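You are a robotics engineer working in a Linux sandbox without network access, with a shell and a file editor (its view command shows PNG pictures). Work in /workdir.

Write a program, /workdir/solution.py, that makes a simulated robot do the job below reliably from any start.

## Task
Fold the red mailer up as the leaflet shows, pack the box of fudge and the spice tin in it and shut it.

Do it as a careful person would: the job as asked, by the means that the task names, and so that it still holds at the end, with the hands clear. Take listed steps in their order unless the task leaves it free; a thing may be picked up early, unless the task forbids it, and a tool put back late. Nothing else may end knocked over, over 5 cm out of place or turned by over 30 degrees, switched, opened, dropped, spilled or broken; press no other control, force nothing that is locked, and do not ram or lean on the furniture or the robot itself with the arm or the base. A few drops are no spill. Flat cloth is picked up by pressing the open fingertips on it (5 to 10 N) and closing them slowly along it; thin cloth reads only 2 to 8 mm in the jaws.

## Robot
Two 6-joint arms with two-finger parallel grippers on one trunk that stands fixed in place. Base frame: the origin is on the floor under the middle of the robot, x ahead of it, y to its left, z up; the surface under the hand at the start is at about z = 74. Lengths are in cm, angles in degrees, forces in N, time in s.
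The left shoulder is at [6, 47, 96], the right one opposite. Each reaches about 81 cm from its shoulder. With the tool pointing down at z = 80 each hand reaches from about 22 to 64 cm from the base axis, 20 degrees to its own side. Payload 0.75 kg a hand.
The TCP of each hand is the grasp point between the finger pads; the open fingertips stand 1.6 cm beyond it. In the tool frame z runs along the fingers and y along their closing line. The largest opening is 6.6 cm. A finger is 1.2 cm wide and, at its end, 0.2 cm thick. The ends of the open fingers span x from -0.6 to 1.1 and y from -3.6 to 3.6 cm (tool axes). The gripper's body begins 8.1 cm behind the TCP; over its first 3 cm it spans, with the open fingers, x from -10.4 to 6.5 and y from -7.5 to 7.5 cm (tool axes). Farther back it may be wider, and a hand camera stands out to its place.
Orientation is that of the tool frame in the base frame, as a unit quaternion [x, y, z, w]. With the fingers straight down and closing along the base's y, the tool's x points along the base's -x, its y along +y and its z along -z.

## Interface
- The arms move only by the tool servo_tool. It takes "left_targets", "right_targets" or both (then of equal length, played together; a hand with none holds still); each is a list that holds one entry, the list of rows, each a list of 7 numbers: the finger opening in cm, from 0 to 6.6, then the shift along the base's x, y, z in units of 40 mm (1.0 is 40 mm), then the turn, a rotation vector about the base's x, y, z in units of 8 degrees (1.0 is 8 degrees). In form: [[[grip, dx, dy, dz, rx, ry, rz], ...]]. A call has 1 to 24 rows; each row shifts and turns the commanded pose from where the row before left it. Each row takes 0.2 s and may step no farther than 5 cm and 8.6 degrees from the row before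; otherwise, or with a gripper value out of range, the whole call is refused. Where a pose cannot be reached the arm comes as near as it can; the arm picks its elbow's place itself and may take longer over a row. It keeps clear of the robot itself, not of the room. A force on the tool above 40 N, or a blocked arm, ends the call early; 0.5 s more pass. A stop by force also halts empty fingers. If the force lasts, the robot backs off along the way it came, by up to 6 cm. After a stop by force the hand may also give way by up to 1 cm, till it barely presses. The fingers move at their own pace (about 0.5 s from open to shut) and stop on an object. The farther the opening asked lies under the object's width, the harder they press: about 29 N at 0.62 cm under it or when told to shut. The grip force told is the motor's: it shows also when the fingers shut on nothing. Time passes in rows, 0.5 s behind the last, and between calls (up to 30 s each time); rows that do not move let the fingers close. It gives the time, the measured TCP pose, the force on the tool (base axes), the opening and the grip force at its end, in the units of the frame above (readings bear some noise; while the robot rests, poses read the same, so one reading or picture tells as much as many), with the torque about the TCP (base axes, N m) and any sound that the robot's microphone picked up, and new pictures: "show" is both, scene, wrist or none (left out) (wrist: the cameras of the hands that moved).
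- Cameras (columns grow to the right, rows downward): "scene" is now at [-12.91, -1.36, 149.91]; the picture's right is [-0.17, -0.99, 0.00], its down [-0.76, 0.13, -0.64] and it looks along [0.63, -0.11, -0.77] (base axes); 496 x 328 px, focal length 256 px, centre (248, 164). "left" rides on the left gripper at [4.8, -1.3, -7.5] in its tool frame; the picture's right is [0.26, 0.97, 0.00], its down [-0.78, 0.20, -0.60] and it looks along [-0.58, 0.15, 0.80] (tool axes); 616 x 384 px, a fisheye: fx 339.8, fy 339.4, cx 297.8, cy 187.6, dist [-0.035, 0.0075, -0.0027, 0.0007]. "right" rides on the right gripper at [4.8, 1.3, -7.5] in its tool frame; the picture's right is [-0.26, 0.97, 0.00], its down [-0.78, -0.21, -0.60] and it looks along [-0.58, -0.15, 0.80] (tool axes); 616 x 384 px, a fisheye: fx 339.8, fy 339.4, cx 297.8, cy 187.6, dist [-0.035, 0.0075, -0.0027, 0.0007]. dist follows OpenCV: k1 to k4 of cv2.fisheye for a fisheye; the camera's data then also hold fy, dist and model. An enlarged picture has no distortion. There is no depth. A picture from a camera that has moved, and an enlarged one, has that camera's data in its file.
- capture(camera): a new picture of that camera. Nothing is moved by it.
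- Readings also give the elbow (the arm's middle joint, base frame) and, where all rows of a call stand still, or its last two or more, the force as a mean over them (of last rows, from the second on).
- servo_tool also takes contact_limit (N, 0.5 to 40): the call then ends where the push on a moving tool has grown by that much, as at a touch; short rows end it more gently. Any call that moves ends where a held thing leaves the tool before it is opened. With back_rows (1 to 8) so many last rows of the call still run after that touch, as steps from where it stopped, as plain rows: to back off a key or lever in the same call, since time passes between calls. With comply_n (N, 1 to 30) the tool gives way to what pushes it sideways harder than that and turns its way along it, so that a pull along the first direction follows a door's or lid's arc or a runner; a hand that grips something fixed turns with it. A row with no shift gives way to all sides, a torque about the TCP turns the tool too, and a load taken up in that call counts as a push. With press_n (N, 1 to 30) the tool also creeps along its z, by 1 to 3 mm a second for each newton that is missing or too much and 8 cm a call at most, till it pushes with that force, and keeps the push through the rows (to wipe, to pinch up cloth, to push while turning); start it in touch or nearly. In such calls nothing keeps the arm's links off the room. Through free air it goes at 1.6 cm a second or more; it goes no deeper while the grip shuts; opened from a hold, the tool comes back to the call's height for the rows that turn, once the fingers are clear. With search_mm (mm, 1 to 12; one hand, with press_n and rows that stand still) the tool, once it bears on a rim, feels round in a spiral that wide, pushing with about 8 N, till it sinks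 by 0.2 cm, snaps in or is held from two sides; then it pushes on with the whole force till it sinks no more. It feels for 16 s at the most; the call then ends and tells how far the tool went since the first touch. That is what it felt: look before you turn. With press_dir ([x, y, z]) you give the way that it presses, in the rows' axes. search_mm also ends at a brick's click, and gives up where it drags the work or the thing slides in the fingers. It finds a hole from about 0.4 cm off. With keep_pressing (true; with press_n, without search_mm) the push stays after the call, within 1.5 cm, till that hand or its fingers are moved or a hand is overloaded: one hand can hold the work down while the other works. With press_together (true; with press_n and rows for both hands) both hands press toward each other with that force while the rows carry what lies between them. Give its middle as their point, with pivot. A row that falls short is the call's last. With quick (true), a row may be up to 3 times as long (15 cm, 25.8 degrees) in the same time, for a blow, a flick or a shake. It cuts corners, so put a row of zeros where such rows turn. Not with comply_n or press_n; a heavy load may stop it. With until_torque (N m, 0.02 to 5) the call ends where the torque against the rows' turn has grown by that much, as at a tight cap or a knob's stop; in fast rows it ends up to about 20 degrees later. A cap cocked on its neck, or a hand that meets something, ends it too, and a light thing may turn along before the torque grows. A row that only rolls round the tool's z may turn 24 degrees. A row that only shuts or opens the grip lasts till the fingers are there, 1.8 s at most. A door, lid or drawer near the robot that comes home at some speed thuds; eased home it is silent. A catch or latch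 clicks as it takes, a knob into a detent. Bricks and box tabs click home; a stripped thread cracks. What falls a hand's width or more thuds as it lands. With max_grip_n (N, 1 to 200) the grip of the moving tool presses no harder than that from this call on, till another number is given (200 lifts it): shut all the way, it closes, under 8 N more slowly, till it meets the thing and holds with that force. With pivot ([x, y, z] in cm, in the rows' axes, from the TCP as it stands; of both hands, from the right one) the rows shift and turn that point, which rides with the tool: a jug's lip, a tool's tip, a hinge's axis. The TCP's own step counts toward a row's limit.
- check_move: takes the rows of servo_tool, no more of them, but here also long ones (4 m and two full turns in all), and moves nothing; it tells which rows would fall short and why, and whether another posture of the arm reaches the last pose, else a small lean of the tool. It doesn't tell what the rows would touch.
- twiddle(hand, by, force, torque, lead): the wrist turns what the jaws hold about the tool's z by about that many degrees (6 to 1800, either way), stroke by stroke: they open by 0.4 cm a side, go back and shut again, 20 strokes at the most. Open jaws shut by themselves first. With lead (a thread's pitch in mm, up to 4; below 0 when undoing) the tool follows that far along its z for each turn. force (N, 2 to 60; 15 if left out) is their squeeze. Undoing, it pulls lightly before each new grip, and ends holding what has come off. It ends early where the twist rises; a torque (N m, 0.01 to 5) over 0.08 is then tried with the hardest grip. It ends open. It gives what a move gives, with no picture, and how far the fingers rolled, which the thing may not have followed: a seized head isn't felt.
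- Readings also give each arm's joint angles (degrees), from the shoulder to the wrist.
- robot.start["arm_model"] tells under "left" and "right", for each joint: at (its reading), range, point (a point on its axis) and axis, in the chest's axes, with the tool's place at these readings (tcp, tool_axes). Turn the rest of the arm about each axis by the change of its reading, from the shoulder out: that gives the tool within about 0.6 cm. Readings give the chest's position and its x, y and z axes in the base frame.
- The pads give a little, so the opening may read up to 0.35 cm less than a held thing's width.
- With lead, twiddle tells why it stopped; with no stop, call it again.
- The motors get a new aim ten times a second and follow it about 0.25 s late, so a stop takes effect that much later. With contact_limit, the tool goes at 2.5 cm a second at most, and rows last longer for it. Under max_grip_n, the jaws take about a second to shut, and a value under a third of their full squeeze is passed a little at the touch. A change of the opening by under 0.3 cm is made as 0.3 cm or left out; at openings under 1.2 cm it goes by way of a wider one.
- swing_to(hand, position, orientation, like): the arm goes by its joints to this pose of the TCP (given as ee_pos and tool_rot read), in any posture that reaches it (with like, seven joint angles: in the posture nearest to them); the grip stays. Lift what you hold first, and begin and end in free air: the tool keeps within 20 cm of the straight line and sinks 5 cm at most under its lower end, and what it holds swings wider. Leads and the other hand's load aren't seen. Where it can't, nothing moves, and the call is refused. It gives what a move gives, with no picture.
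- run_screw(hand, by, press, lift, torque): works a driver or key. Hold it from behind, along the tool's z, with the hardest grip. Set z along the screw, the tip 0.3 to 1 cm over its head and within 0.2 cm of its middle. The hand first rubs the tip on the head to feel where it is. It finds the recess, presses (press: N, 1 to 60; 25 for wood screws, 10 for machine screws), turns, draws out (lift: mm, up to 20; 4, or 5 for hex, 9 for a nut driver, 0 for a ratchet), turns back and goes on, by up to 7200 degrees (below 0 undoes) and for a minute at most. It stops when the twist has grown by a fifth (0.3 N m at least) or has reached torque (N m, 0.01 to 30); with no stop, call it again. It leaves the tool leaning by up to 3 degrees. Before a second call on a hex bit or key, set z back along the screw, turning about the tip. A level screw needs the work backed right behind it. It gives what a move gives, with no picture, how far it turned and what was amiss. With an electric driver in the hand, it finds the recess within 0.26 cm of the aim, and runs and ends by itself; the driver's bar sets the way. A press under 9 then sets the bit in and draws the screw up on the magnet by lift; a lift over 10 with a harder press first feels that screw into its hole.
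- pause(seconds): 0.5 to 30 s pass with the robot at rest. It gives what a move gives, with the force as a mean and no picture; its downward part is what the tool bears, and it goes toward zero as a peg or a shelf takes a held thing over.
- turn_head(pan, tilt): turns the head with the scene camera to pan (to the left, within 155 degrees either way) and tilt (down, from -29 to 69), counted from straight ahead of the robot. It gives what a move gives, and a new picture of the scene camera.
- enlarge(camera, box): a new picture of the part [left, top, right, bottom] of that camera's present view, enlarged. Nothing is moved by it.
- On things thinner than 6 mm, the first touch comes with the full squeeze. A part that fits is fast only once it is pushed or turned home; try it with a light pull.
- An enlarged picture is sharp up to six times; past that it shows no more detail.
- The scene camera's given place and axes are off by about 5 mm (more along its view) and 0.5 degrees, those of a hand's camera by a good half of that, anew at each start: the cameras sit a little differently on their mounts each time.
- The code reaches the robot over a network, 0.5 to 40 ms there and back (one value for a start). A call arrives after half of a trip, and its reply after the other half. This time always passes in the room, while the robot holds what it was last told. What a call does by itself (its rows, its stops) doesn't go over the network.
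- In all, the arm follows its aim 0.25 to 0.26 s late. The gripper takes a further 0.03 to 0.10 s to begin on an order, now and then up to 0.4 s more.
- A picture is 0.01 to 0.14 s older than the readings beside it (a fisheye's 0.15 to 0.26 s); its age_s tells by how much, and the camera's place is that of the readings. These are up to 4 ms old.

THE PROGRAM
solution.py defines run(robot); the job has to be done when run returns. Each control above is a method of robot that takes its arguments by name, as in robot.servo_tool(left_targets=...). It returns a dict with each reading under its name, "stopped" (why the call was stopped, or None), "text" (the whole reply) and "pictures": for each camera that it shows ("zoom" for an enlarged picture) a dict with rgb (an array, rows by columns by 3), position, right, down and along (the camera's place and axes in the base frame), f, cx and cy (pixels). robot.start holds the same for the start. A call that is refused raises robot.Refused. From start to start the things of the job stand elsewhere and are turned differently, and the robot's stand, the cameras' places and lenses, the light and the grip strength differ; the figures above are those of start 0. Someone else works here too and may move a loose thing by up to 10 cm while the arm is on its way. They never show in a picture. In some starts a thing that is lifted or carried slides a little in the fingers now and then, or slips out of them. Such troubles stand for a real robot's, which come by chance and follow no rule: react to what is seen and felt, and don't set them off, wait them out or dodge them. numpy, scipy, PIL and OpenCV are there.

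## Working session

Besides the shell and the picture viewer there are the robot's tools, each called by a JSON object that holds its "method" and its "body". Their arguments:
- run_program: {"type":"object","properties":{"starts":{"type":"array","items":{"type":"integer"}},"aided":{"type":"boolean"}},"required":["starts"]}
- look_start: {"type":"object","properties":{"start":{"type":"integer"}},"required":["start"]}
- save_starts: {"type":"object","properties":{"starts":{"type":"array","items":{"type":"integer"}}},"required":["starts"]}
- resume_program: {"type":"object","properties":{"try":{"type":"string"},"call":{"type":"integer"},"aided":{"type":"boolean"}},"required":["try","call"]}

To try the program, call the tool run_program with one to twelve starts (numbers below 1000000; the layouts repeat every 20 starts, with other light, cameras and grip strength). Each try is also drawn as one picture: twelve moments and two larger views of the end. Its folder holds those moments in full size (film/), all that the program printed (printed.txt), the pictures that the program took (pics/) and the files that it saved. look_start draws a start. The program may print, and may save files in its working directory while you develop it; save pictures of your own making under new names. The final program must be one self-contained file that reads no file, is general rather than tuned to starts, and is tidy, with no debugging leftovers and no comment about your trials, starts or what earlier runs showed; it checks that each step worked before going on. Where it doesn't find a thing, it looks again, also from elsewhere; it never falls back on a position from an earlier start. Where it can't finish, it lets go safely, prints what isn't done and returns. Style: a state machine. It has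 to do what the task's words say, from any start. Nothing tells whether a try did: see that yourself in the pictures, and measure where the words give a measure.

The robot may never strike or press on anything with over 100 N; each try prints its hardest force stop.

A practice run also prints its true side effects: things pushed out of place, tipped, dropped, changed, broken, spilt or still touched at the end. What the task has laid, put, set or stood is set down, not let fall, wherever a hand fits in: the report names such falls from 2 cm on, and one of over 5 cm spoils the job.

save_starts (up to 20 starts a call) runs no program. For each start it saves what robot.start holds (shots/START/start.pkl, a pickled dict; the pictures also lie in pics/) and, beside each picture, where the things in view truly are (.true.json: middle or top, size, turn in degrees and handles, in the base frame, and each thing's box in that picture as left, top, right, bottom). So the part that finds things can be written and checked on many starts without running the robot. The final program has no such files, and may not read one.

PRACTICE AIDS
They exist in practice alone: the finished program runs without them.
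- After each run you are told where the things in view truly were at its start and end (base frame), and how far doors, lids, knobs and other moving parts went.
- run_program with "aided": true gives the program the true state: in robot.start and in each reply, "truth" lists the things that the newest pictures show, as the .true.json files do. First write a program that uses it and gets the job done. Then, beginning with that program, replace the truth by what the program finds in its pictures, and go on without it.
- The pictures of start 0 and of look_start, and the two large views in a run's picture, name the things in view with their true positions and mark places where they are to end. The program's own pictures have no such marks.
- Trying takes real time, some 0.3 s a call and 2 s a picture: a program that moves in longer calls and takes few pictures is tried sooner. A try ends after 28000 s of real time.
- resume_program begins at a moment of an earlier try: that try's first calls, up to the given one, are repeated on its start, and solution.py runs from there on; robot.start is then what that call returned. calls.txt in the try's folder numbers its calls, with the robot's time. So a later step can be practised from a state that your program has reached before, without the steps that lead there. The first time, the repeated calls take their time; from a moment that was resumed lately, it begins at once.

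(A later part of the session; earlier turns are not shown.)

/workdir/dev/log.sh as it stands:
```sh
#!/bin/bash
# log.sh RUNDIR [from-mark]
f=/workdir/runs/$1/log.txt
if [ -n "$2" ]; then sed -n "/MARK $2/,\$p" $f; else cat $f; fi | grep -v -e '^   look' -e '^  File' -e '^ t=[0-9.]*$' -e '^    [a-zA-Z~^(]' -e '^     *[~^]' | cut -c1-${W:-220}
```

{"method": "run_program", "body": {"starts": [33,40,58], "aided": true}}

```text
start 33: the program ran to its end; ended at 412 s after 298 calls; force stops 0; side effects: gift mailer left back ear is still touched; picture: runs/036_start33/film.png
truly, at the start (base frame, cm): red mailer middle [33.2, 8.8, 74.1], turned -50.0 degrees; box of fudge middle [48.3, -19.4, 74.9], turned 10.0 degrees; red mailer inside top [33.5, 9.1, 74.3], turned -50.0 degrees; spice tin middle [59.1, -10.1, 74.9], turned -24.0 degrees; red mailer back wall middle [39.9, 14.4, 74.1], turned to -0.0 degrees (shut 90.0, open 0.0); red mailer left back ear middle [32.8, 22.6, 74.1], turned to 0.0 degrees (shut 90.0, open 0.0); red mailer left outer wall middle [25.5, 18.2, 74.1], turned to -0.0 degrees (shut 90.0, open 0.0); red mailer front wall middle [26.5, 3.3, 74.1], turned to 0.0 degrees (shut 90.0, open 0.0); red mailer left wall top middle [23.2, 20.9, 74.1], turned to 0.0 degrees (shut 90.0, open 0.0); red mailer lid middle [46.4, 19.8, 74.1], turned to -0.0 degrees (shut 90.0, open 0.0); red mailer left front ear middle [19.7, 11.8, 74.1], turned to -0.0 degrees (shut 90.0, open 0.0); red mailer right back ear middle [46.7, 5.9, 74.1], turned to 0.0 degrees (shut 90.0, open 0.0); red mailer right outer wall middle [40.9, -0.5, 74.1], turned to -0.0 degrees (shut 90.0, open 0.0); red mailer left lid wing middle [40.0, 27.5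, 74.1], turned to 0.0 degrees (shut 90.0, open 0.0); red mailer left inner wall middle [20.9, 23.6, 74.1], turned to 0.0 degrees (shut 90.0, open 0.0); red mailer right front ear middle [33.5, -5.0, 74.1], turned to -0.0 degrees (shut 90.0, open 0.0)
truly, at the end (base frame, cm): red mailer middle [28.9, 3.9, 74.1], turned -89.0 degrees; box of fudge middle [48.3, -19.4, 74.9], turned 10.0 degrees; red mailer inside top [29.3, 3.9, 74.3], turned -89.0 degrees; spice tin middle [59.3, -11.1, 74.9], turned -19.0 degrees; red mailer left back ear middle [35.5, 12.5, 77.8], turned to 89.3 degrees (shut 90.0, open 0.0); red mailer left outer wall middle [28.7, 16.0, 74.2], turned to 0.0 degrees (shut 90.0, open 0.0); red mailer left front ear middle [25.5, 11.9, 77.4], turned to 100.9 degrees (shut 90.0, open 0.0); red mailer back wall middle [37.0, 4.0, 75.9], turned to 32.8 degrees (shut 90.0, open 0.0); red mailer left lid wing middle [44.0, 14.2, 80.5], turned to 0.2 degrees (shut 90.0, open 0.0); red mailer left wall top middle [28.7, 19.6, 74.2], turned to -0.0 degrees (shut 90.0, open 0.0); red mailer right back ear middle [35.7, -4.5, 77.8], turned to 90.3 degrees (shut 90.0, open 0.0); red mailer left inner wall middle [28.6, 23.1, 74.2], turned to 0.0 degrees (shut 90.0, open 0.0); red mailer lid middle [44.2, 4.1, 80.5], turned to -0.3 degrees (shut 90.0, open 0.0); red mailer right front ear middle [25.7, -4.1, 77.4], turned to 103.2 degrees (shut 90.0, open 0.0); red mailer front wall middle [23.3, 3.8, 77.4], turned to 86.6 degrees (shut 90.0, open 0.0); red mailer right outer wall middle [29.0, -8.2, 74.2], turned to 0.0 degrees (shut 90.0, open 0.0)
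truly, parts that move: red mailer back wall turns from 90 (shut) to 0 (open) degrees: -0 at the start, -0 to 36.1 on the way, 32.8 at the end; red mailer left back ear turns from 90 (shut) to 0 (open) degrees: 0 at the start, 0 to 172 on the way, 89.3 at the end; red mailer left outer wall turns from 90 (shut) to 0 (open) degrees: -0 at the start, -0 to 0.3 on the way, 0 at the end; red mailer front wall turns from 90 (shut) to 0 (open) degrees: 0 at the start, 0 to 147.1 on the way, 86.6 at the end; red mailer left wall top turns from 90 (shut) to 0 (open) degrees: 0 at the start, -0.1 to 0 on the way, -0 at the end; red mailer lid turns from 90 (shut) to 0 (open) degrees: -0 at the start, -0.3 to 0.2 on the way, -0.3 at the end; red mailer left front ear turns from 90 (shut) to 0 (open) degrees: -0 at the start, -27.9 to 172 on the way, 100.9 at the end; red mailer right back ear turns from 90 (shut) to 0 (open) degrees: 0 at the start, 0 to 172 on the way, 90.3 at the end

start 40: the program ran to its end; ended at 621 s after 496 calls; force stops 1, the hardest at 43 N; side effects: gift mailer right inner is still touched; gift mailer left side is still touched; gift mailer left inner is still touched; picture: runs/036_start40/film.png
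truly, at the start (base frame, cm): red mailer middle [37.1, 13.8, 74.1], turned -60.0 degrees; box of fudge middle [46.4, -17.6, 74.9], turned 20.0 degrees; red mailer inside top [37.4, 14.0, 74.3], turned -60.0 degrees; spice tin middle [61.3, -19.2, 74.9], turned -130.0 degrees; red mailer right front ear middle [35.1, 0.1, 74.1], turned to -0.0 degrees (shut 90.0, open 0.0); red mailer right inner wall middle [46.6, -2.9, 74.1], turned to 0.0 degrees (shut 90.0, open 0.0); red mailer right wall top middle [44.9, 0.2, 74.1], turned to 0.0 degrees (shut 90.0, open 0.0); red mailer right outer wall middle [43.1, 3.3, 74.1], turned to -0.0 degrees (shut 90.0, open 0.0); red mailer front wall middle [29.6, 9.5, 74.1], turned to 0.0 degrees (shut 90.0, open 0.0); red mailer left front ear middle [24.3, 19.0, 74.1], turned to -0.0 degrees (shut 90.0, open 0.0); red mailer left outer wall middle [31.0, 24.3, 74.1], turned to -0.0 degrees (shut 90.0, open 0.0); red mailer back wall middle [44.6, 18.1, 74.1], turned to -0.0 degrees (shut 90.0, open 0.0); red mailer left wall top middle [29.3, 27.4, 74.1], turned to 0.0 degrees (shut 90.0, open 0.0); red mailer left back ear middle [39.0, 27.4, 74.1], turned to 0.0 degrees (shut 90.0, open 0.0); red mailer right back ear middle [49.9, 8.6, 74.1], turned to 0.0 degrees (shut 90.0, open 0.0); red mailer left inner wall middle [27.5, 30.4, 74.1], turned to 0.0 degrees (shut 90.0, open 0.0)
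truly, at the end (base frame, cm): red mailer middle [32.9, 3.5, 74.3], turned -82.0 degrees; box of fudge middle [46.4, -17.6, 74.9], turned 20.0 degrees; red mailer inside top [33.3, 3.6, 74.4], turned -82.0 degrees; spice tin middle [61.3, -19.2, 74.9], turned -130.0 degrees; red mailer left outer wall middle [31.8, 12.3, 77.4], turned to 89.6 degrees (shut 90.0, open 0.0); red mailer left inner wall middle [31.9, 11.7, 77.5], turned to 97.3 degrees (shut 90.0, open 0.0); red mailer right inner wall middle [33.9, -3.5, 78.5], turned to 114.3 degrees (shut 90.0, open 0.0); red mailer right outer wall middle [34.1, -5.3, 77.7], turned to 88.7 degrees (shut 90.0, open 0.0); red mailer right wall top middle [34.1, -5.1, 81.2], turned to 40.9 degrees (shut 90.0, open 0.0); red mailer right front ear middle [31.0, -5.3, 77.6], turned to 90.0 degrees (shut 90.0, open 0.0); red mailer left wall top middle [31.8, 12.0, 80.7], turned to 83.1 degrees (shut 90.0, open 0.0); red mailer right back ear middle [37.2, -4.4, 77.6], turned to 89.8 degrees (shut 90.0, open 0.0); red mailer left back ear middle [35.0, 12.4, 77.4], turned to 89.5 degrees (shut 90.0, open 0.0); red mailer front wall middle [27.5, 2.8, 77.5], turned to 88.0 degrees (shut 90.0, open 0.0); red mailer back wall middle [38.5, 4.3, 77.5], turned to 86.7 degrees (shut 90.0, open 0.0); red mailer right lid wing middle [40.3, -5.5, 86.1], turned to 0.2 degrees (shut 90.0, open 0.0)
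truly, parts that move: red mailer right front ear turns from 90 (shut) to 0 (open) degrees: -0 at the start, -26.4 to 172 on the way, 90 at the end; red mailer right inner wall turns from 90 (shut) to 0 (open) degrees: 0 at the start, 0 to 137.5 on the way, 114.3 at the end; red mailer right wall top turns from 90 (shut) to 0 (open) degrees: 0 at the start, -0.1 to 57.4 on the way, 40.9 at the end; red mailer right outer wall turns from 90 (shut) to 0 (open) degrees: -0 at the start, -0.8 to 90.4 on the way, 88.7 at the end; red mailer front wall turns from 90 (shut) to 0 (open) degrees: 0 at the start, 0 to 146 on the way, 88 at the end; red mailer left front ear turns from 90 (shut) to 0 (open) degrees: -0 at the start, -26.4 to 172 on the way, 89.5 at the end; red mailer left outer wall turns from 90 (shut) to 0 (open) degrees: -0 at the start, -0.8 to 90.4 on the way, 89.6 at the end; red mailer back wall turns from 90 (shut) to 0 (open) degrees: -0 at the start, -0 to 91.2 on the way, 86.7 at the end

start 58: the program ran to its end; ended at 582 s after 463 calls; force stops 0; side effects: gift mailer right inner is still touched; gift mailer left side is still touched; gift mailer left inner is still touched; picture: runs/036_start58/film.png
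truly, at the start (base frame, cm): red mailer middle [34.2, 13.7, 74.1], turned -103.0 degrees; box of fudge middle [38.4, -12.9, 74.9], turned -23.0 degrees; red mailer inside top [34.6, 13.6, 74.3], turned -103.0 degrees; spice tin middle [53.7, -12.4, 74.9], turned 63.0 degrees; red mailer front wall middle [25.9, 15.6, 74.1], turned to -0.0 degrees (shut 90.0, open 0.0); red mailer back wall middle [42.7, 11.7, 74.1], turned to -0.0 degrees (shut 90.0, open 0.0); red mailer right outer wall middle [31.5, 1.9, 74.1], turned to -0.0 degrees (shut 90.0, open 0.0); red mailer left outer wall middle [37.0, 25.4, 74.1], turned to -0.0 degrees (shut 90.0, open 0.0); red mailer right front ear middle [23.5, 5.0, 74.1], turned to -0.0 degrees (shut 90.0, open 0.0); red mailer left front ear middle [28.5, 26.2, 74.1], turned to -0.0 degrees (shut 90.0, open 0.0); red mailer right back ear middle [40.0, 1.1, 74.1], turned to 0.0 degrees (shut 90.0, open 0.0); red mailer left back ear middle [45.0, 22.3, 74.1], turned to 0.0 degrees (shut 90.0, open 0.0); red mailer right wall top middle [30.6, -1.6, 74.1], turned to 0.0 degrees (shut 90.0, open 0.0); red mailer left wall top middle [37.9, 28.9, 74.1], turned to 0.0 degrees (shut 90.0, open 0.0); red mailer lid middle [50.9, 9.7, 74.1], turned to -0.0 degrees (shut 90.0, open 0.0); red mailer right inner wall middle [29.8, -5.0, 74.1], turned to 0.0 degrees (shut 90.0, open 0.0)
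truly, at the end (base frame, cm): red mailer middle [33.1, 2.8, 74.1], turned -89.0 degrees; box of fudge middle [47.1, -17.2, 74.9], turned -16.0 degrees; red mailer inside top [33.5, 2.8, 74.3], turned -89.0 degrees; spice tin middle [53.7, -12.4, 74.9], turned 63.0 degrees; red mailer left outer wall middle [32.9, 11.6, 77.4], turned to 90.2 degrees (shut 90.0, open 0.0); red mailer right outer wall middle [33.2, -6.1, 77.4], turned to 89.1 degrees (shut 90.0, open 0.0); red mailer left inner wall middle [32.9, 11.0, 77.8], turned to 116.6 degrees (shut 90.0, open 0.0); red mailer right inner wall middle [33.2, -4.4, 77.5], turned to 63.3 degrees (shut 90.0, open 0.0); red mailer right front ear middle [30.0, -5.8, 77.4], turned to 89.4 degrees (shut 90.0, open 0.0); red mailer left front ear middle [29.8, 11.2, 77.4], turned to 89.8 degrees (shut 90.0, open 0.0); red mailer right wall top middle [33.2, -5.8, 80.6], turned to 98.0 degrees (shut 90.0, open 0.0); red mailer left back ear middle [36.0, 11.3, 77.3], turned to 89.8 degrees (shut 90.0, open 0.0); red mailer right back ear middle [36.3, -5.7, 77.3], turned to 89.4 degrees (shut 90.0, open 0.0); red mailer left wall top middle [32.9, 11.3, 80.8], turned to 63.2 degrees (shut 90.0, open 0.0); red mailer front wall middle [27.5, 2.7, 77.4], turned to 87.2 degrees (shut 90.0, open 0.0); red mailer back wall middle [38.6, 2.9, 77.4], turned to 87.9 degrees (shut 90.0, open 0.0)
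truly, parts that move: red mailer front wall turns from 90 (shut) to 0 (open) degrees: -0 at the start, -0 to 146.5 on the way, 87.2 at the end; red mailer back wall turns from 90 (shut) to 0 (open) degrees: -0 at the start, -0 to 90.8 on the way, 87.9 at the end; red mailer right outer wall turns from 90 (shut) to 0 (open) degrees: -0 at the start, -2.3 to 90.4 on the way, 89.1 at the end; red mailer left outer wall turns from 90 (shut) to 0 (open) degrees: -0 at the start, -0.8 to 90.5 on the way, 90.2 at the end; red mailer right front ear turns from 90 (shut) to 0 (open) degrees: -0 at the start, -27.9 to 172 on the way, 89.4 at the end; red mailer left front ear turns from 90 (shut) to 0 (open) degrees: -0 at the start, -27.9 to 172 on the way, 89.8 at the end; red mailer right back ear turns from 90 (shut) to 0 (open) degrees: 0 at the start, 0 to 172 on the way, 89.4 at the end; red mailer left back ear turns from 90 (shut) to 0 (open) degrees: 0 at the start, 0 to 172 on the way, 89.8 at the end
```

```bash
cd /workdir; W=240 dev/log.sh 036_start40 "ear L" | grep -v "^      risen"
```

```text
#### MARK ear L t 334.4 call 250
ears pinched t=355.3 | l (39.90 13.06 2.99) e(0.04 0.06 -0.35) F(3 -4 -0) g0.19 | r (40.26 -3.90 2.81) e(-0.20 0.06 -0.53) F(6 6 1) g0.19 || M=(32.5, 4.8, 74.2, -87.0, 0) | back ear L 90.2 | back ear R 89.9
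back wall t=358.9 | l (37.56 12.82 3.86) e(-0.02 -0.09 0.08) F(2 -2 -0) g0.19 | r (38.16 -4.00 3.40) e(-0.01 0.04 -0.37) F(2 4 -1) g0.19 || M=(32.2, 4.7, 74.3, -87.0, 1) | back 35.8 | back ear L 89.5
ears pinched t=369.8 | l (38.11 13.03 4.29) e(-0.04 -0.03 -0.27) F(5 -4 1) g0.19 | r (38.11 -3.98 3.67) e(-0.06 0.05 -0.11) F(0 2 -1) g0.19 || M=(32.2, 4.8, 74.5, -87.0, 3) | back 34.4
back wall t=384.5 | l (34.42 12.88 3.32) e(0.10 -0.02 0.14) F(0 -0 3) g0.19 | r (32.08 -7.50 13.44) e(-0.05 -0.08 0.02) F(2 3 -0) g2.69 || M=(31.6, 4.9, 74.4, -86.0, 2) | back 88.7
straddling t=390.3 | l (34.34 12.95 3.19) e(0.02 0.04 0.02) F(0 1 3) g0.19 | r (33.97 -3.99 0.86) e(0.00 0.00 0.00) F(0 1 1) g1.20 || M=(31.6, 4.9, 74.3, -86.0, 2) | back ear L 88.4 | front 87.0 | front ear R 96.1
clamped t=394.6 | l (34.31 13.05 2.98) e(-0.01 0.15 -0.20) F(-0 2 2) g0.19 | r (34.12 -3.70 0.55) e(0.00 0.00 0.00) F(-6 -7 19) g0.19 || M=(31.6, 5.0, 74.2, -85.0, 0) | back 91.0 | back ear R 90.6 | front ear R 90.6
#### MARK back t 395.7 call 287
released t=399.0 | l (34.55 13.10 13.98) e(0.00 0.00 0.00) F(-0 0 -3) g2.38 || M=(31.6, 5.1, 74.2, -85.0, 0)
slipped t=416.8 | l (29.82 22.19 3.61) e(0.00 0.00 0.00) F(-1 1 -1) g4.58 | r (34.26 -3.63 0.51) e(0.13 0.06 -0.05) F(-5 -5 18) g0.19 || M=(31.6, 5.0, 74.2, -84.0, 0)
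let go t=418.6 | l (29.43 26.12 4.00) e(0.00 0.00 0.00) F(2 -2 -2) g4.58
lifted t=433.7 | l (29.20 22.49 4.66) e(0.00 0.00 0.00) F(-3 8 3) g4.70 || M=(31.5, 5.0, 74.1, -83.0, 0) | back ear R 91.2 | inner L 27.7 | top L 13.9
let go t=435.5 | l (28.94 25.94 5.04) e(0.00 0.00 0.00) F(3 -2 -2) g4.58 | r (34.38 -3.62 0.51) e(0.25 0.07 -0.05) F(-3 -4 19) g0.19 || M=(31.6, 5.0, 74.2, -83.0, 0) | inner L 8.5 | top L -0.6
lifted t=449.2 | l (29.19 21.31 4.25) e(0.00 0.00 0.00) F(1 3 -2) g4.63 || M=(31.5, 4.9, 74.1, -82.0, 0) | inner L 33.9 | outer L 4.1 | top L 14.1
let go t=451.2 | l (28.66 26.09 4.66) e(0.00 0.00 0.00) F(3 -2 -1) g4.58 || M=(31.6, 4.9, 74.2, -82.0, 0) | inner L 12.8 | outer L -0.8 | top L 0.4
lifted t=463.6 | l (29.02 21.87 4.14) e(0.00 0.00 0.00) F(-1 4 -2) g4.63 | r (34.49 -3.56 0.51) e(0.36 0.12 -0.05) F(-2 -3 20) g0.19 || M=(31.6, 5.0, 74.1, -82.0, 0) | inner L 34.3 | outer L 1.4 | top L 13.2
raised t=466.2 | l (29.91 18.82 8.64) e(0.03 0.14 0.16) F(0 2 -3) g4.61 || M=(31.6, 5.0, 74.2, -83.0, 1) | inner L 33.6 | outer L 26.1
raised t=469.0 | l (30.25 14.34 10.80) e(0.03 0.21 0.13) F(-2 4 2) g4.61 || M=(31.6, 5.0, 74.1, -83.0, 0) | inner L 32.5 | outer L 55.9 | top L 12.3
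raised t=472.0 | l (30.91 9.40 10.22) e(0.10 0.16 0.15) F(-2 5 2) g4.32 || M=(31.7, 5.0, 74.2, -83.0, 0) | back ear L 90.1 | inner L 28.5 | outer L 90.4 | top L 11.3
top t=474.0 | l (31.11 8.48 8.53) e(0.14 0.03 0.43) F(2 -1 3) g1.97 || M=(31.7, 5.0, 74.1, -83.0, 0) | back ear L 96.6 | inner L 38.9 | outer L 83.0 | top L 48.3
top t=475.8 | l (31.11 8.39 6.17) e(0.10 0.02 0.25) F(1 -1 3) g1.15 | inner L 37.4 | outer L 86.2 | top L 74.9
top t=477.6 | l (30.99 9.14 4.15) e(0.09 -0.01 0.38) F(1 -2 4) g1.15 | back ear L 94.3 | front 87.7 | front ear L 91.5 | inner L 56.0 | outer L 87.9 | top L 84.7
held t=488.2 | back ear L 90.7 | front ear L 90.6 | inner L 52.8 | top L 87.7
side raised t=491.9 | l (30.25 15.18 16.08) e(0.00 0.00 0.00) F(1 -0 -2) g4.32 || M=(31.7, 5.1, 74.2, -83.0, 0) | inner L 28.7 | top L 51.1
#### MARK side L t 493.0 call 380
upright t=501.5 | l (31.05 12.67 6.74) e(0.09 -0.17 0.04) F(-0 2 1) g6.60 | inner L 33.2 | outer L 77.5 | top L 63.9
closed in t=503.3 | l (31.09 11.49 6.18) e(0.06 -0.11 0.02) F(-1 4 2) g4.20 | r (34.54 -3.45 0.51) e(0.40 0.23 -0.05) F(-1 -5 20) g0.19 || M=(31.7, 5.1, 74.1, -83.0, 0) | inner L 34.4 | outer L 90.4
down t=505.9 | l (31.02 11.55 4.61) e(0.01 -0.09 0.10) F(-1 4 4) g3.94 | inner L 42.8 | top L 80.8
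down t=507.5 | l (31.10 11.90 3.53) e(0.15 -0.03 0.22) F(-0 5 4) g3.22 || M=(31.8, 5.1, 74.1, -83.0, 0) | inner L 47.7 | top L 96.0
   [servo_tool t=509.3 rows=4] l tips=[31.09 12.27 76.96] F=[ 1.3 -1.   3.4] g=2.4 
      >> stopped in row 4 (left hand): the held thing left the tool; the commanded pose is now the measured one
down t=510.2 | l (31.09 12.26 2.97) e(0.21 -0.04 0.32) F(1 2 5) g2.40 | inner L 59.6 | top L 98.8
down t=511.4 | l (31.08 12.34 3.02) e(0.25 -0.32 0.94) F(-5 8 6) g2.16 || M=(31.8, 5.1, 74.2, -83.0, 0) | inner L 61.9
deep t=512.8 || M=(31.8, 5.1, 74.1, -83.0, 0) | inner L 66.0 | top L 94.8
rolled t=515.4 | inner L 67.2 | top L 93.9
opened t=517.4 | l (31.06 12.61 1.94) e(0.26 -0.32 0.73) F(0 -1 4) g3.50 | back ear L 90.0 | inner L 63.2 | outer L 89.2 | top L 97.7
#### MARK roll L t 518.5 call 404
held t=524.5 | l (31.49 12.91 1.88) e(0.00 0.00 0.00) F(-8 14 18) g0.84 | r (34.71 -3.56 0.50) e(0.57 0.13 -0.06) F(-0 -2 17) g0.19 || M=(32.1, 5.0, 74.1, -84.0, 0) | front ear L 89.9 | inner L 107.5 | outer L 90.3 | top L 72.6
released t=528.0 | l (31.78 12.09 1.85) e(0.26 -0.77 -0.04) F(-5 8 19) g0.84 | r (34.22 -3.83 12.27) e(0.00 0.00 0.00) F(1 0 -3) g2.40 || M=(32.4, 4.2, 74.2, -84.0, 0) | back 82.1 | inner L 105.2 | top L 75.0
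lifted t=548.4 | l (31.91 11.92 1.81) e(0.38 -0.92 -0.08) F(-3 7 20) g0.86 | r (34.14 -13.90 4.56) e(0.00 0.00 0.00) F(-1 -4 -1) g4.63 || M=(32.5, 4.0, 74.1, -84.0, 0) | inner L 103.3 | inner R 35.7 | top L 76.9 | top R 14.2
let go t=550.2 | r (34.43 -18.01 4.50) e(0.00 0.00 0.00) F(3 3 -2) g4.58 || M=(32.5, 4.0, 74.3, -84.0, 1) | inner L 102.2 | inner R 13.8 | top L 78.1 | top R 0.6
lifted t=563.5 | l (31.95 11.75 1.79) e(0.42 -1.09 -0.10) F(-3 6 20) g0.86 | r (33.97 -13.44 4.07) e(0.00 0.00 0.00) F(-0 -2 -0) g4.63 || M=(32.5, 3.9, 74.2, -84.0, 0) | inner L 101.6 | inner R 38.3 | outer R 2.6 | top L 78.8 | top R 13.5
   [servo_tool t=566.1 rows=10] r tips=[ 34.06 -11.03  82.2 ] F=[ 1.  -2.2 -1.5] g=4.61 
      >> heard: click, click
raised t=566.1 | r (34.06 -11.03 8.20) e(0.06 -0.32 -0.26) F(1 -2 -2) g4.61 || M=(32.6, 3.8, 74.5, -84.0, 2) | inner L 99.8 | inner R 37.2 | outer R 20.8 | top L 80.6
raised t=569.1 | r (33.48 -6.34 10.77) e(0.13 -0.15 0.10) F(-1 -4 1) g4.61 || M=(32.7, 3.8, 74.3, -84.0, 1) | inner R 39.0 | outer R 51.5
raised t=572.2 | l (32.02 11.64 1.76) e(0.49 -1.19 -0.13) F(-3 6 20) g0.86 | r (32.96 -1.37 10.31) e(0.08 -0.09 0.24) F(0 -2 2) g4.30 || M=(32.7, 3.8, 74.1, -84.0, 0) | inner R 33.3 | outer R 87.3 | top R 9.5
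top t=574.2 | r (32.91 -0.25 8.55) e(0.04 0.21 0.45) F(0 1 4) g1.92 || M=(32.7, 3.8, 74.1, -83.0, 0) | front ear R 92.8 | inner R 54.4 | outer R 88.1 | top R 22.1
top t=576.0 | r (32.86 -0.23 6.27) e(-0.00 0.16 0.36) F(1 1 3) g1.20 | back 86.2 | inner R 83.6 | outer R 90.4
top t=577.8 | r (32.97 -0.98 4.09) e(0.04 0.19 0.32) F(1 -0 3) g1.20 || M=(32.7, 3.7, 74.1, -83.0, 0) | inner R 115.1 | outer R 87.9 | top R 20.7
held t=588.4 | r (33.00 -1.26 3.78) e(0.06 -0.08 0.01) F(1 0 3) g1.20 | back ear R 90.4 | front ear R 91.5 | inner R 120.8 | top R 19.1
side raised t=592.5 | r (33.52 -7.36 16.06) e(0.00 0.00 0.00) F(0 0 -2) g4.61 || M=(32.7, 3.6, 74.3, -83.0, 1) | inner L 98.5 | inner R 71.6 | top L 81.9 | top R 8.9
#### MARK side R t 593.6 call 471
upright t=602.0 | l (32.06 11.49 1.75) e(0.53 -1.34 -0.15) F(-1 2 19) g0.84 | r (34.59 -5.10 6.82) e(0.10 -0.05 0.12) F(-1 -2 1) g6.60 || M=(32.8, 3.6, 74.4, -83.0, 2) | back ear R 87.7 | front ear R 88.7 | inner R 87.4 | outer R 76.6 | top
closed in t=603.8 | r (34.56 -3.84 6.40) e(0.32 -0.01 0.23) F(-1 -4 2) g4.25 || M=(32.8, 3.5, 74.3, -83.0, 1) | back ear R 88.9 | inner R 89.9 | outer L 89.6 | outer R 85.6
down t=606.4 | r (34.45 -3.66 4.75) e(0.21 0.21 0.23) F(-0 -2 2) g4.18 || M=(32.8, 3.5, 74.2, -83.0, 0) | front ear R 89.5 | inner R 105.2 | outer R 88.7 | top R 13.3
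down t=608.0 | r (34.42 -4.06 3.57) e(0.17 0.11 0.26) F(-1 -3 3) g3.24 || M=(32.8, 3.5, 74.1, -83.0, 0) | back ear R 90.1 | inner R 124.7 | top R 16.3
down t=609.9 | r (34.41 -4.32 2.97) e(0.13 0.24 0.32) F(-2 -3 3) g2.45 | inner R 137.5 | outer R 90.4
   [servo_tool t=611.9 rows=3] r tips=[34.43 -4.63 76.55] F=[-0.5  1.7  1.3] g=1.85 
      >> stopped in row 3 (right hand): the held thing left the tool; the commanded pose is now the measured one
down t=613.4 | r (34.42 -4.72 2.39) e(0.12 0.21 0.30) F(1 3 2) g1.80 | inner L 97.8 | inner R 127.3 | top R 40.4
   [servo_tool t=615.1 rows=4] r tips=[34.51 -4.91 76.08] F=[0.3 1.9 1.5] g=1.56 
      >> stopped in row 4 (right hand): the held thing left the tool; the commanded pose is now the measured one
   [servo_tool t=615.7 rows=2] r tips=[34.5  -4.87 76.09] F=[-2.4 -1.3  0. ] g=1.56 
      >> stopped in row 1 (right hand): the held thing left the tool; the commanded pose is now the measured one
deep t=615.7 | r (34.50 -4.87 2.09) e(0.00 0.00 0.00) F(-2 -1 0) g1.56 || M=(32.8, 3.5, 74.2, -83.0, 0) | inner R 123.9 | top L 82.6 | top R 48.3
rolled t=617.7 | r (34.75 -5.01 2.25) e(0.25 -0.13 0.16) F(0 -2 -0) g0.82 || M=(32.9, 3.5, 74.2, -82.0, 0) | inner R 122.0 | top R 57.4
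opened t=619.6 | r (34.72 -4.55 2.64) e(0.22 0.30 0.55) F(0 1 -1) g3.53 || M=(32.9, 3.5, 74.3, -82.0, 1) | inner R 114.8 | outer R 88.8 | top R 41.1
#### MARK roll R t 620.8 call 496
```

```bash
cd /workdir; W=240 dev/log.sh 036_start58 "back" | grep -v "^      risen"; echo ======; W=240 dev/log.sh 036_start33 "ear L" | grep -v "^      risen"; tail -12 runs/036_start33/log.txt
```

```text
#### MARK back t 391.7 call 286
released t=394.9 | l (35.76 12.32 13.88) e(0.00 0.00 0.00) F(-0 0 -2) g2.38 || M=(32.3, 3.8, 74.2, -90.0, 0)
lifted t=414.1 | l (31.77 21.30 5.09) e(0.00 0.00 0.00) F(0 3 -0) g4.62 | r (34.17 -4.44 0.78) e(0.19 -0.01 -0.00) F(-4 -4 19) g0.18 || M=(32.3, 3.7, 74.1, -89.0, 0) | back 90.8 | inner L 39.2 | top L 14.5
let go t=416.1 | l (31.87 25.46 5.34) e(0.00 0.00 0.00) F(2 -2 -1) g4.58 || M=(32.3, 3.7, 74.2, -89.0, 0) | inner L 15.3 | outer L -0.8 | top L 0.3
lifted t=429.3 | l (31.44 21.15 4.02) e(0.00 0.00 0.00) F(-0 2 -2) g4.61 | r (34.29 -4.34 0.76) e(0.30 0.08 -0.02) F(-3 -2 19) g0.19 || M=(32.3, 3.8, 74.2, -89.0, 0) | inner L 35.4 | outer L 4.4 | top L 11.2
raised t=431.9 | l (31.70 18.33 8.42) e(-0.07 0.29 -0.05) F(1 2 -2) g4.61 || M=(32.3, 3.8, 74.3, -89.0, 1) | inner L 33.9 | outer L 26.0 | outer R 1.2
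raised t=434.6 | l (31.59 13.66 10.72) e(-0.04 0.19 0.06) F(-2 4 1) g4.61 || M=(32.3, 3.8, 74.2, -89.0, 0) | inner L 32.9 | outer L 57.0
raised t=437.6 | l (31.75 8.69 10.22) e(0.03 0.15 0.15) F(-1 4 2) g4.30 || M=(32.3, 3.8, 74.1, -89.0, 0) | inner L 29.0 | outer L 90.4 | top L 9.5
top t=439.6 | l (31.92 7.63 8.45) e(0.14 -0.09 0.35) F(1 -1 5) g1.89 || M=(32.4, 3.8, 74.1, -89.0, 0) | back ear L 93.6 | inner L 49.9 | outer L 86.9 | top L 31.6
top t=441.3 | l (31.86 7.60 6.09) e(0.05 -0.06 0.18) F(1 0 3) g1.18 | inner L 77.0 | outer L 90.5 | top L 32.6
top t=443.1 | l (31.83 8.35 3.99) e(0.03 -0.08 0.22) F(1 -0 3) g1.17 | front ear L 97.1 | inner L 106.2 | outer L 88.8 | top L 31.9
held t=453.6 | l (31.81 8.54 3.76) e(0.03 0.11 -0.01) F(0 -1 2) g1.17 | front ear L 91.0 | inner L 110.9 | outer L 87.0 | top L 30.0
side raised t=457.6 | l (31.57 14.47 16.08) e(0.00 0.00 0.00) F(1 -0 -2) g4.61 || M=(32.4, 3.9, 74.2, -89.0, 0) | inner L 65.4 | top L 15.8
#### MARK side L t 458.8 call 348
upright t=467.1 | l (32.28 12.04 6.79) e(0.12 -0.09 0.08) F(-1 2 2) g6.59 | r (34.37 -4.19 0.78) e(0.38 0.23 -0.01) F(-2 -2 18) g0.19 | back ear L 91.7 | front ear L 87.6 | inner L 80.2 | outer L 75.0 | top L 19.0
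closed in t=468.9 | l (32.36 10.93 6.31) e(0.25 0.04 0.15) F(-3 6 3) g4.26 || M=(32.4, 3.9, 74.1, -89.0, 0) | front ear L 91.5 | inner L 77.5 | outer L 90.4 | top L 18.2
down t=471.3 | l (32.43 11.04 4.76) e(0.33 0.11 0.24) F(-2 6 4) g4.02 || M=(32.5, 3.9, 74.1, -89.0, 0) | back ear L 92.8 | front ear L 92.5 | inner L 97.6 | top L 22.8
down t=472.9 | l (32.44 11.35 3.65) e(0.39 0.12 0.34) F(-2 6 5) g3.38 | back ear L 93.5 | inner L 113.8 | top L 26.7
   [servo_tool t=474.6 rows=4] l tips=[32.41 11.75 77.06] F=[-0.3  0.4  2.7] g=2.46 
      >> stopped in row 4 (left hand): the held thing left the tool; the commanded pose is now the measured one
down t=475.5 | l (32.44 11.68 3.08) e(0.42 0.07 0.43) F(-1 8 2) g2.53 || M=(32.5, 3.9, 74.2, -89.0, 0) | inner L 127.4
   [servo_tool t=477.3 rows=3] l tips=[32.45 12.03 76.93] F=[-0.2  1.3  0.7] g=1.86 
      >> stopped in row 3 (left hand): the held thing left the tool; the commanded pose is now the measured one
down t=478.2 | l (32.46 11.99 2.92) e(0.47 0.01 0.84) F(-1 9 6) g1.90 || M=(32.5, 3.9, 74.1, -89.0, 0) | back ear L 90.0 | front ear L 90.0 | inner L 130.6 | top L 32.5
deep t=479.6 | l (32.55 12.15 2.48) e(0.55 -0.10 1.27) F(-2 7 14) g1.63 | inner L 128.3 | top L 40.1
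rolled t=481.5 | l (32.57 12.54 2.16) e(0.57 0.28 0.95) F(-2 9 13) g0.82 | inner L 121.5 | top L 57.9
opened t=483.4 | l (32.31 12.22 1.76) e(0.32 -0.03 0.55) F(-1 1 2) g3.52 || M=(32.5, 3.9, 74.2, -89.0, 0) | inner L 117.8 | outer L 89.4 | top L 43.3
#### MARK roll L t 484.5 call 373
   [servo_tool t=486.3 rows=2] l tips=[32.29 12.18 75.89] F=[-1.7  1.8  0.2] g=1.54 
      >> stopped in row 2 (left hand): the held thing left the tool; the commanded pose is now the measured one
held t=490.9 | l (32.55 12.51 1.21) e(0.00 0.00 0.00) F(-6 11 20) g0.82 | r (34.47 -4.27 0.76) e(0.48 0.15 -0.03) F(-2 -3 20) g0.19 || M=(32.6, 3.9, 74.1, -89.0, 0) | inner L 120.4 | outer L 90.4 | top L 59.1
released t=494.4 | l (32.69 12.00 1.19) e(0.13 -0.48 -0.02) F(-5 9 18) g0.82 | r (34.20 -4.50 12.42) e(0.00 0.00 0.00) F(-0 -1 -3) g2.38 || M=(32.7, 3.3, 74.2, -90.0, 0) | inner L 119.5 | top L 60.1
lifted t=513.3 | l (32.82 11.85 1.20) e(0.26 -0.62 -0.01) F(-3 7 18) g0.82 | r (32.63 -14.25 4.56) e(0.00 0.00 0.00) F(-2 -4 -0) g4.64 || M=(32.7, 3.2, 74.1, -90.0, 0) | back 90.1 | inner R 34.9 | outer R -0.0 | top R 14.3
let go t=515.2 | r (32.79 -18.06 4.86) e(0.00 0.00 0.00) F(2 3 -2) g4.59 || M=(32.8, 3.2, 74.2, -90.0, 1) | inner L 118.7 | inner R 13.2 | outer R -1.0 | top L 61.0 | top R 0.3
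lifted t=529.2 | l (32.89 11.73 1.18) e(0.33 -0.74 -0.03) F(-2 5 19) g0.82 | r (32.52 -13.95 4.26) e(0.00 0.00 0.00) F(-1 -3 -2) g4.62 || M=(32.9, 3.1, 74.2, -90.0, 0) | inner R 33.4 | outer R 5.0 | top R 12.4
raised t=531.8 | r (32.84 -11.22 8.39) e(0.14 -0.12 -0.08) F(-0 -2 -2) g4.61 || M=(33.0, 3.0, 74.4, -89.0, 2) | inner L 118.0 | inner R 32.7 | outer R 24.7 | top L 61.7
raised t=534.5 | r (32.63 -6.52 10.70) e(0.17 0.01 0.04) F(-2 -4 0) g4.61 || M=(33.0, 3.0, 74.3, -89.0, 1) | inner R 28.2 | outer R 58.9 | top R 10.1
raised t=537.5 | r (32.64 -1.63 10.15) e(0.20 -0.02 0.09) F(-3 -6 2) g4.34 | front ear R 90.7 | inner R 29.1 | outer R 90.4 | top L 61.0 | top R 12.5
top t=539.4 | l (32.94 11.62 1.15) e(0.38 -0.84 -0.07) F(-1 4 18) g0.83 | r (32.74 -0.43 8.54) e(0.22 0.35 0.45) F(1 2 4) g1.92 || M=(33.0, 3.0, 74.1, -89.0, 0) | back ear R 91.3 | front ear R 91.5 | inner R 35.2 | outer R 86.8 | top R 46.6
top t=541.2 | r (32.73 -0.37 6.26) e(0.21 0.33 0.34) F(2 1 3) g1.22 | back 89.1 | inner R 34.3 | outer R 88.8 | top R 72.8
top t=543.0 | r (32.71 -1.11 4.19) e(0.18 0.37 0.41) F(0 2 4) g1.20 | inner R 36.3 | top R 97.9
held t=553.5 | r (32.71 -1.34 3.87) e(0.18 0.15 0.10) F(-0 1 3) g1.20 || M=(33.0, 2.9, 74.1, -89.0, 0) | inner R 41.1
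side raised t=557.0 | r (32.66 -7.43 15.95) e(0.00 0.00 0.00) F(-0 -1 -3) g4.38 || M=(33.0, 2.9, 74.3, -89.0, 1) | inner L 116.8 | inner R 21.8 | top L 63.0 | top R 57.8
#### MARK side R t 558.1 call 440
upright t=566.5 | r (33.16 -5.31 6.66) e(0.02 -0.10 -0.04) F(-2 -4 0) g6.58 || M=(33.0, 2.8, 74.4, -89.0, 1) | back ear R 89.0 | front ear R 88.6 | inner R 24.1 | outer R 81.4 | top L 63.6 | top R 72.5
closed in t=568.2 | l (32.97 11.48 1.14) e(0.40 -0.97 -0.08) F(-1 3 19) g0.82 | r (33.10 -4.23 6.08) e(0.03 -0.25 -0.08) F(-1 -4 1) g4.22 || M=(33.0, 2.8, 74.3, -89.0, 1) | inner R 27.4 | outer R 85.1 | top R 78.1
down t=570.7 | r (33.11 -4.08 4.55) e(0.06 -0.07 0.04) F(-2 -5 2) g3.94 || M=(33.0, 2.8, 74.2, -89.0, 0) | front ear R 89.3 | inner R 31.5 | outer R 88.4 | top L 63.0 | top R 91.5
down t=572.2 | r (33.15 -4.25 3.54) e(0.12 0.05 0.23) F(-2 -4 3) g3.34 || M=(33.0, 2.8, 74.1, -89.0, 0) | back ear R 90.2 | front ear R 90.0 | inner R 41.2 | outer R 90.4 | top R 99.3
down t=573.6 | r (33.17 -4.65 2.93) e(0.16 0.04 0.28) F(-1 -5 3) g2.50 | back 88.2 | inner R 58.1
down t=575.3 | r (33.16 -4.70 2.83) e(0.16 0.35 0.75) F(-3 -6 9) g2.24 | inner R 60.6
deep t=576.6 | inner R 63.9 | outer R 89.7 | top R 97.0
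rolled t=578.6 || M=(33.1, 2.8, 74.1, -89.0, 0) | inner R 64.7
opened t=580.5 | r (33.10 -5.01 1.58) e(0.11 0.31 0.38) F(1 3 4) g3.55 | back ear R 89.4 | inner R 63.3 | outer R 89.1 | top R 98.0
#### MARK roll R t 581.6 call 463
======
#### MARK ear L t 361.7 call 270
ears pinched t=382.6 | l (40.36 13.26 3.14) e(-0.06 0.09 -0.20) F(2 -3 0) g0.19 | r (40.35 -3.87 2.64) e(-0.30 -0.05 -0.71) F(5 5 -0) g0.19 || M=(33.6, 4.2, 74.2, -89.0, 0) | back ear L 90.7 | back ear R 89.9
back wall t=386.1 | l (38.04 13.09 3.72) e(-0.10 -0.03 -0.06) F(3 -4 0) g0.19 | r (38.20 -3.99 3.17) e(-0.17 -0.15 -0.60) F(2 4 -2) g0.19 || M=(33.1, 4.2, 74.2, -90.0, 0) | back 36.1 | back ear L 89.9
ears pinched t=396.7 | l (38.66 13.14 4.06) e(-0.02 0.11 -0.47) F(4 -3 0) g0.19 | r (38.16 -3.99 3.46) e(-0.21 -0.15 -0.31) F(1 2 0) g0.19 || M=(33.0, 4.2, 74.3, -89.0, 2) | back 33.6
back wall t=411.3 | l (35.06 12.79 3.46) e(0.29 -0.18 0.20) F(3 -0 5) g0.19 | r (31.81 -7.64 13.25) e(-0.02 -0.07 0.02) F(2 3 -2) g2.70 || M=(28.9, 3.9, 74.1, -89.0, 0) | back 32.4 | front 86.6
   [servo_tool t=412.3 rows=5] l tips=[35.01 12.79 77.45] F=[2.4 0.1 5.4] g=0.19 
      >> left hand out of reach, approached as far as the arm can: row 2 (row 2: the arm would meet the robot's body; short by 0.3 cm and 2.0 degrees)
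Traceback (most recent call last):
<run_path>.Trouble: a move fell short
  File "solution.py", line 1336, in back
    J.rise(*HANDS); J.look(); J.raise_back_wall()
                              ~~~~~~~~~~~~~~~~~^^
  File "solution.py", line 1192, in raise_back_wall
    self.turn_back_wall(["left"], 89, 1.3, 64)
    ~~~~~~~~~~~~~~~~~~~^^^^^^^^^^^^^^^^^^^^^^^
  File "solution.py", line 1177, in turn_back_wall
    self.rig.follow({hand: [(hinge + turn @ (p - hinge), turn @ R, SHUT) for turn in turns] for hand, (p, R, _) in poses.items()}, settle=1)
    ~~~~~~~~~~~~~~~^^^^^^^^^^^^^^^^^^^^^^^^^^^^^^^^^^^^^^^^^^^^^^^^^^^^^^^^^^^^^^^^^^^^^^^^^^^^^^^^^^^^^^^^^^^^^^^^^^^^^^^^^^^^^^^^^^^^^^^^^
  File "solution.py", line 406, in follow
    raise Trouble(stopped)
<run_path>.Trouble: a move fell short
```

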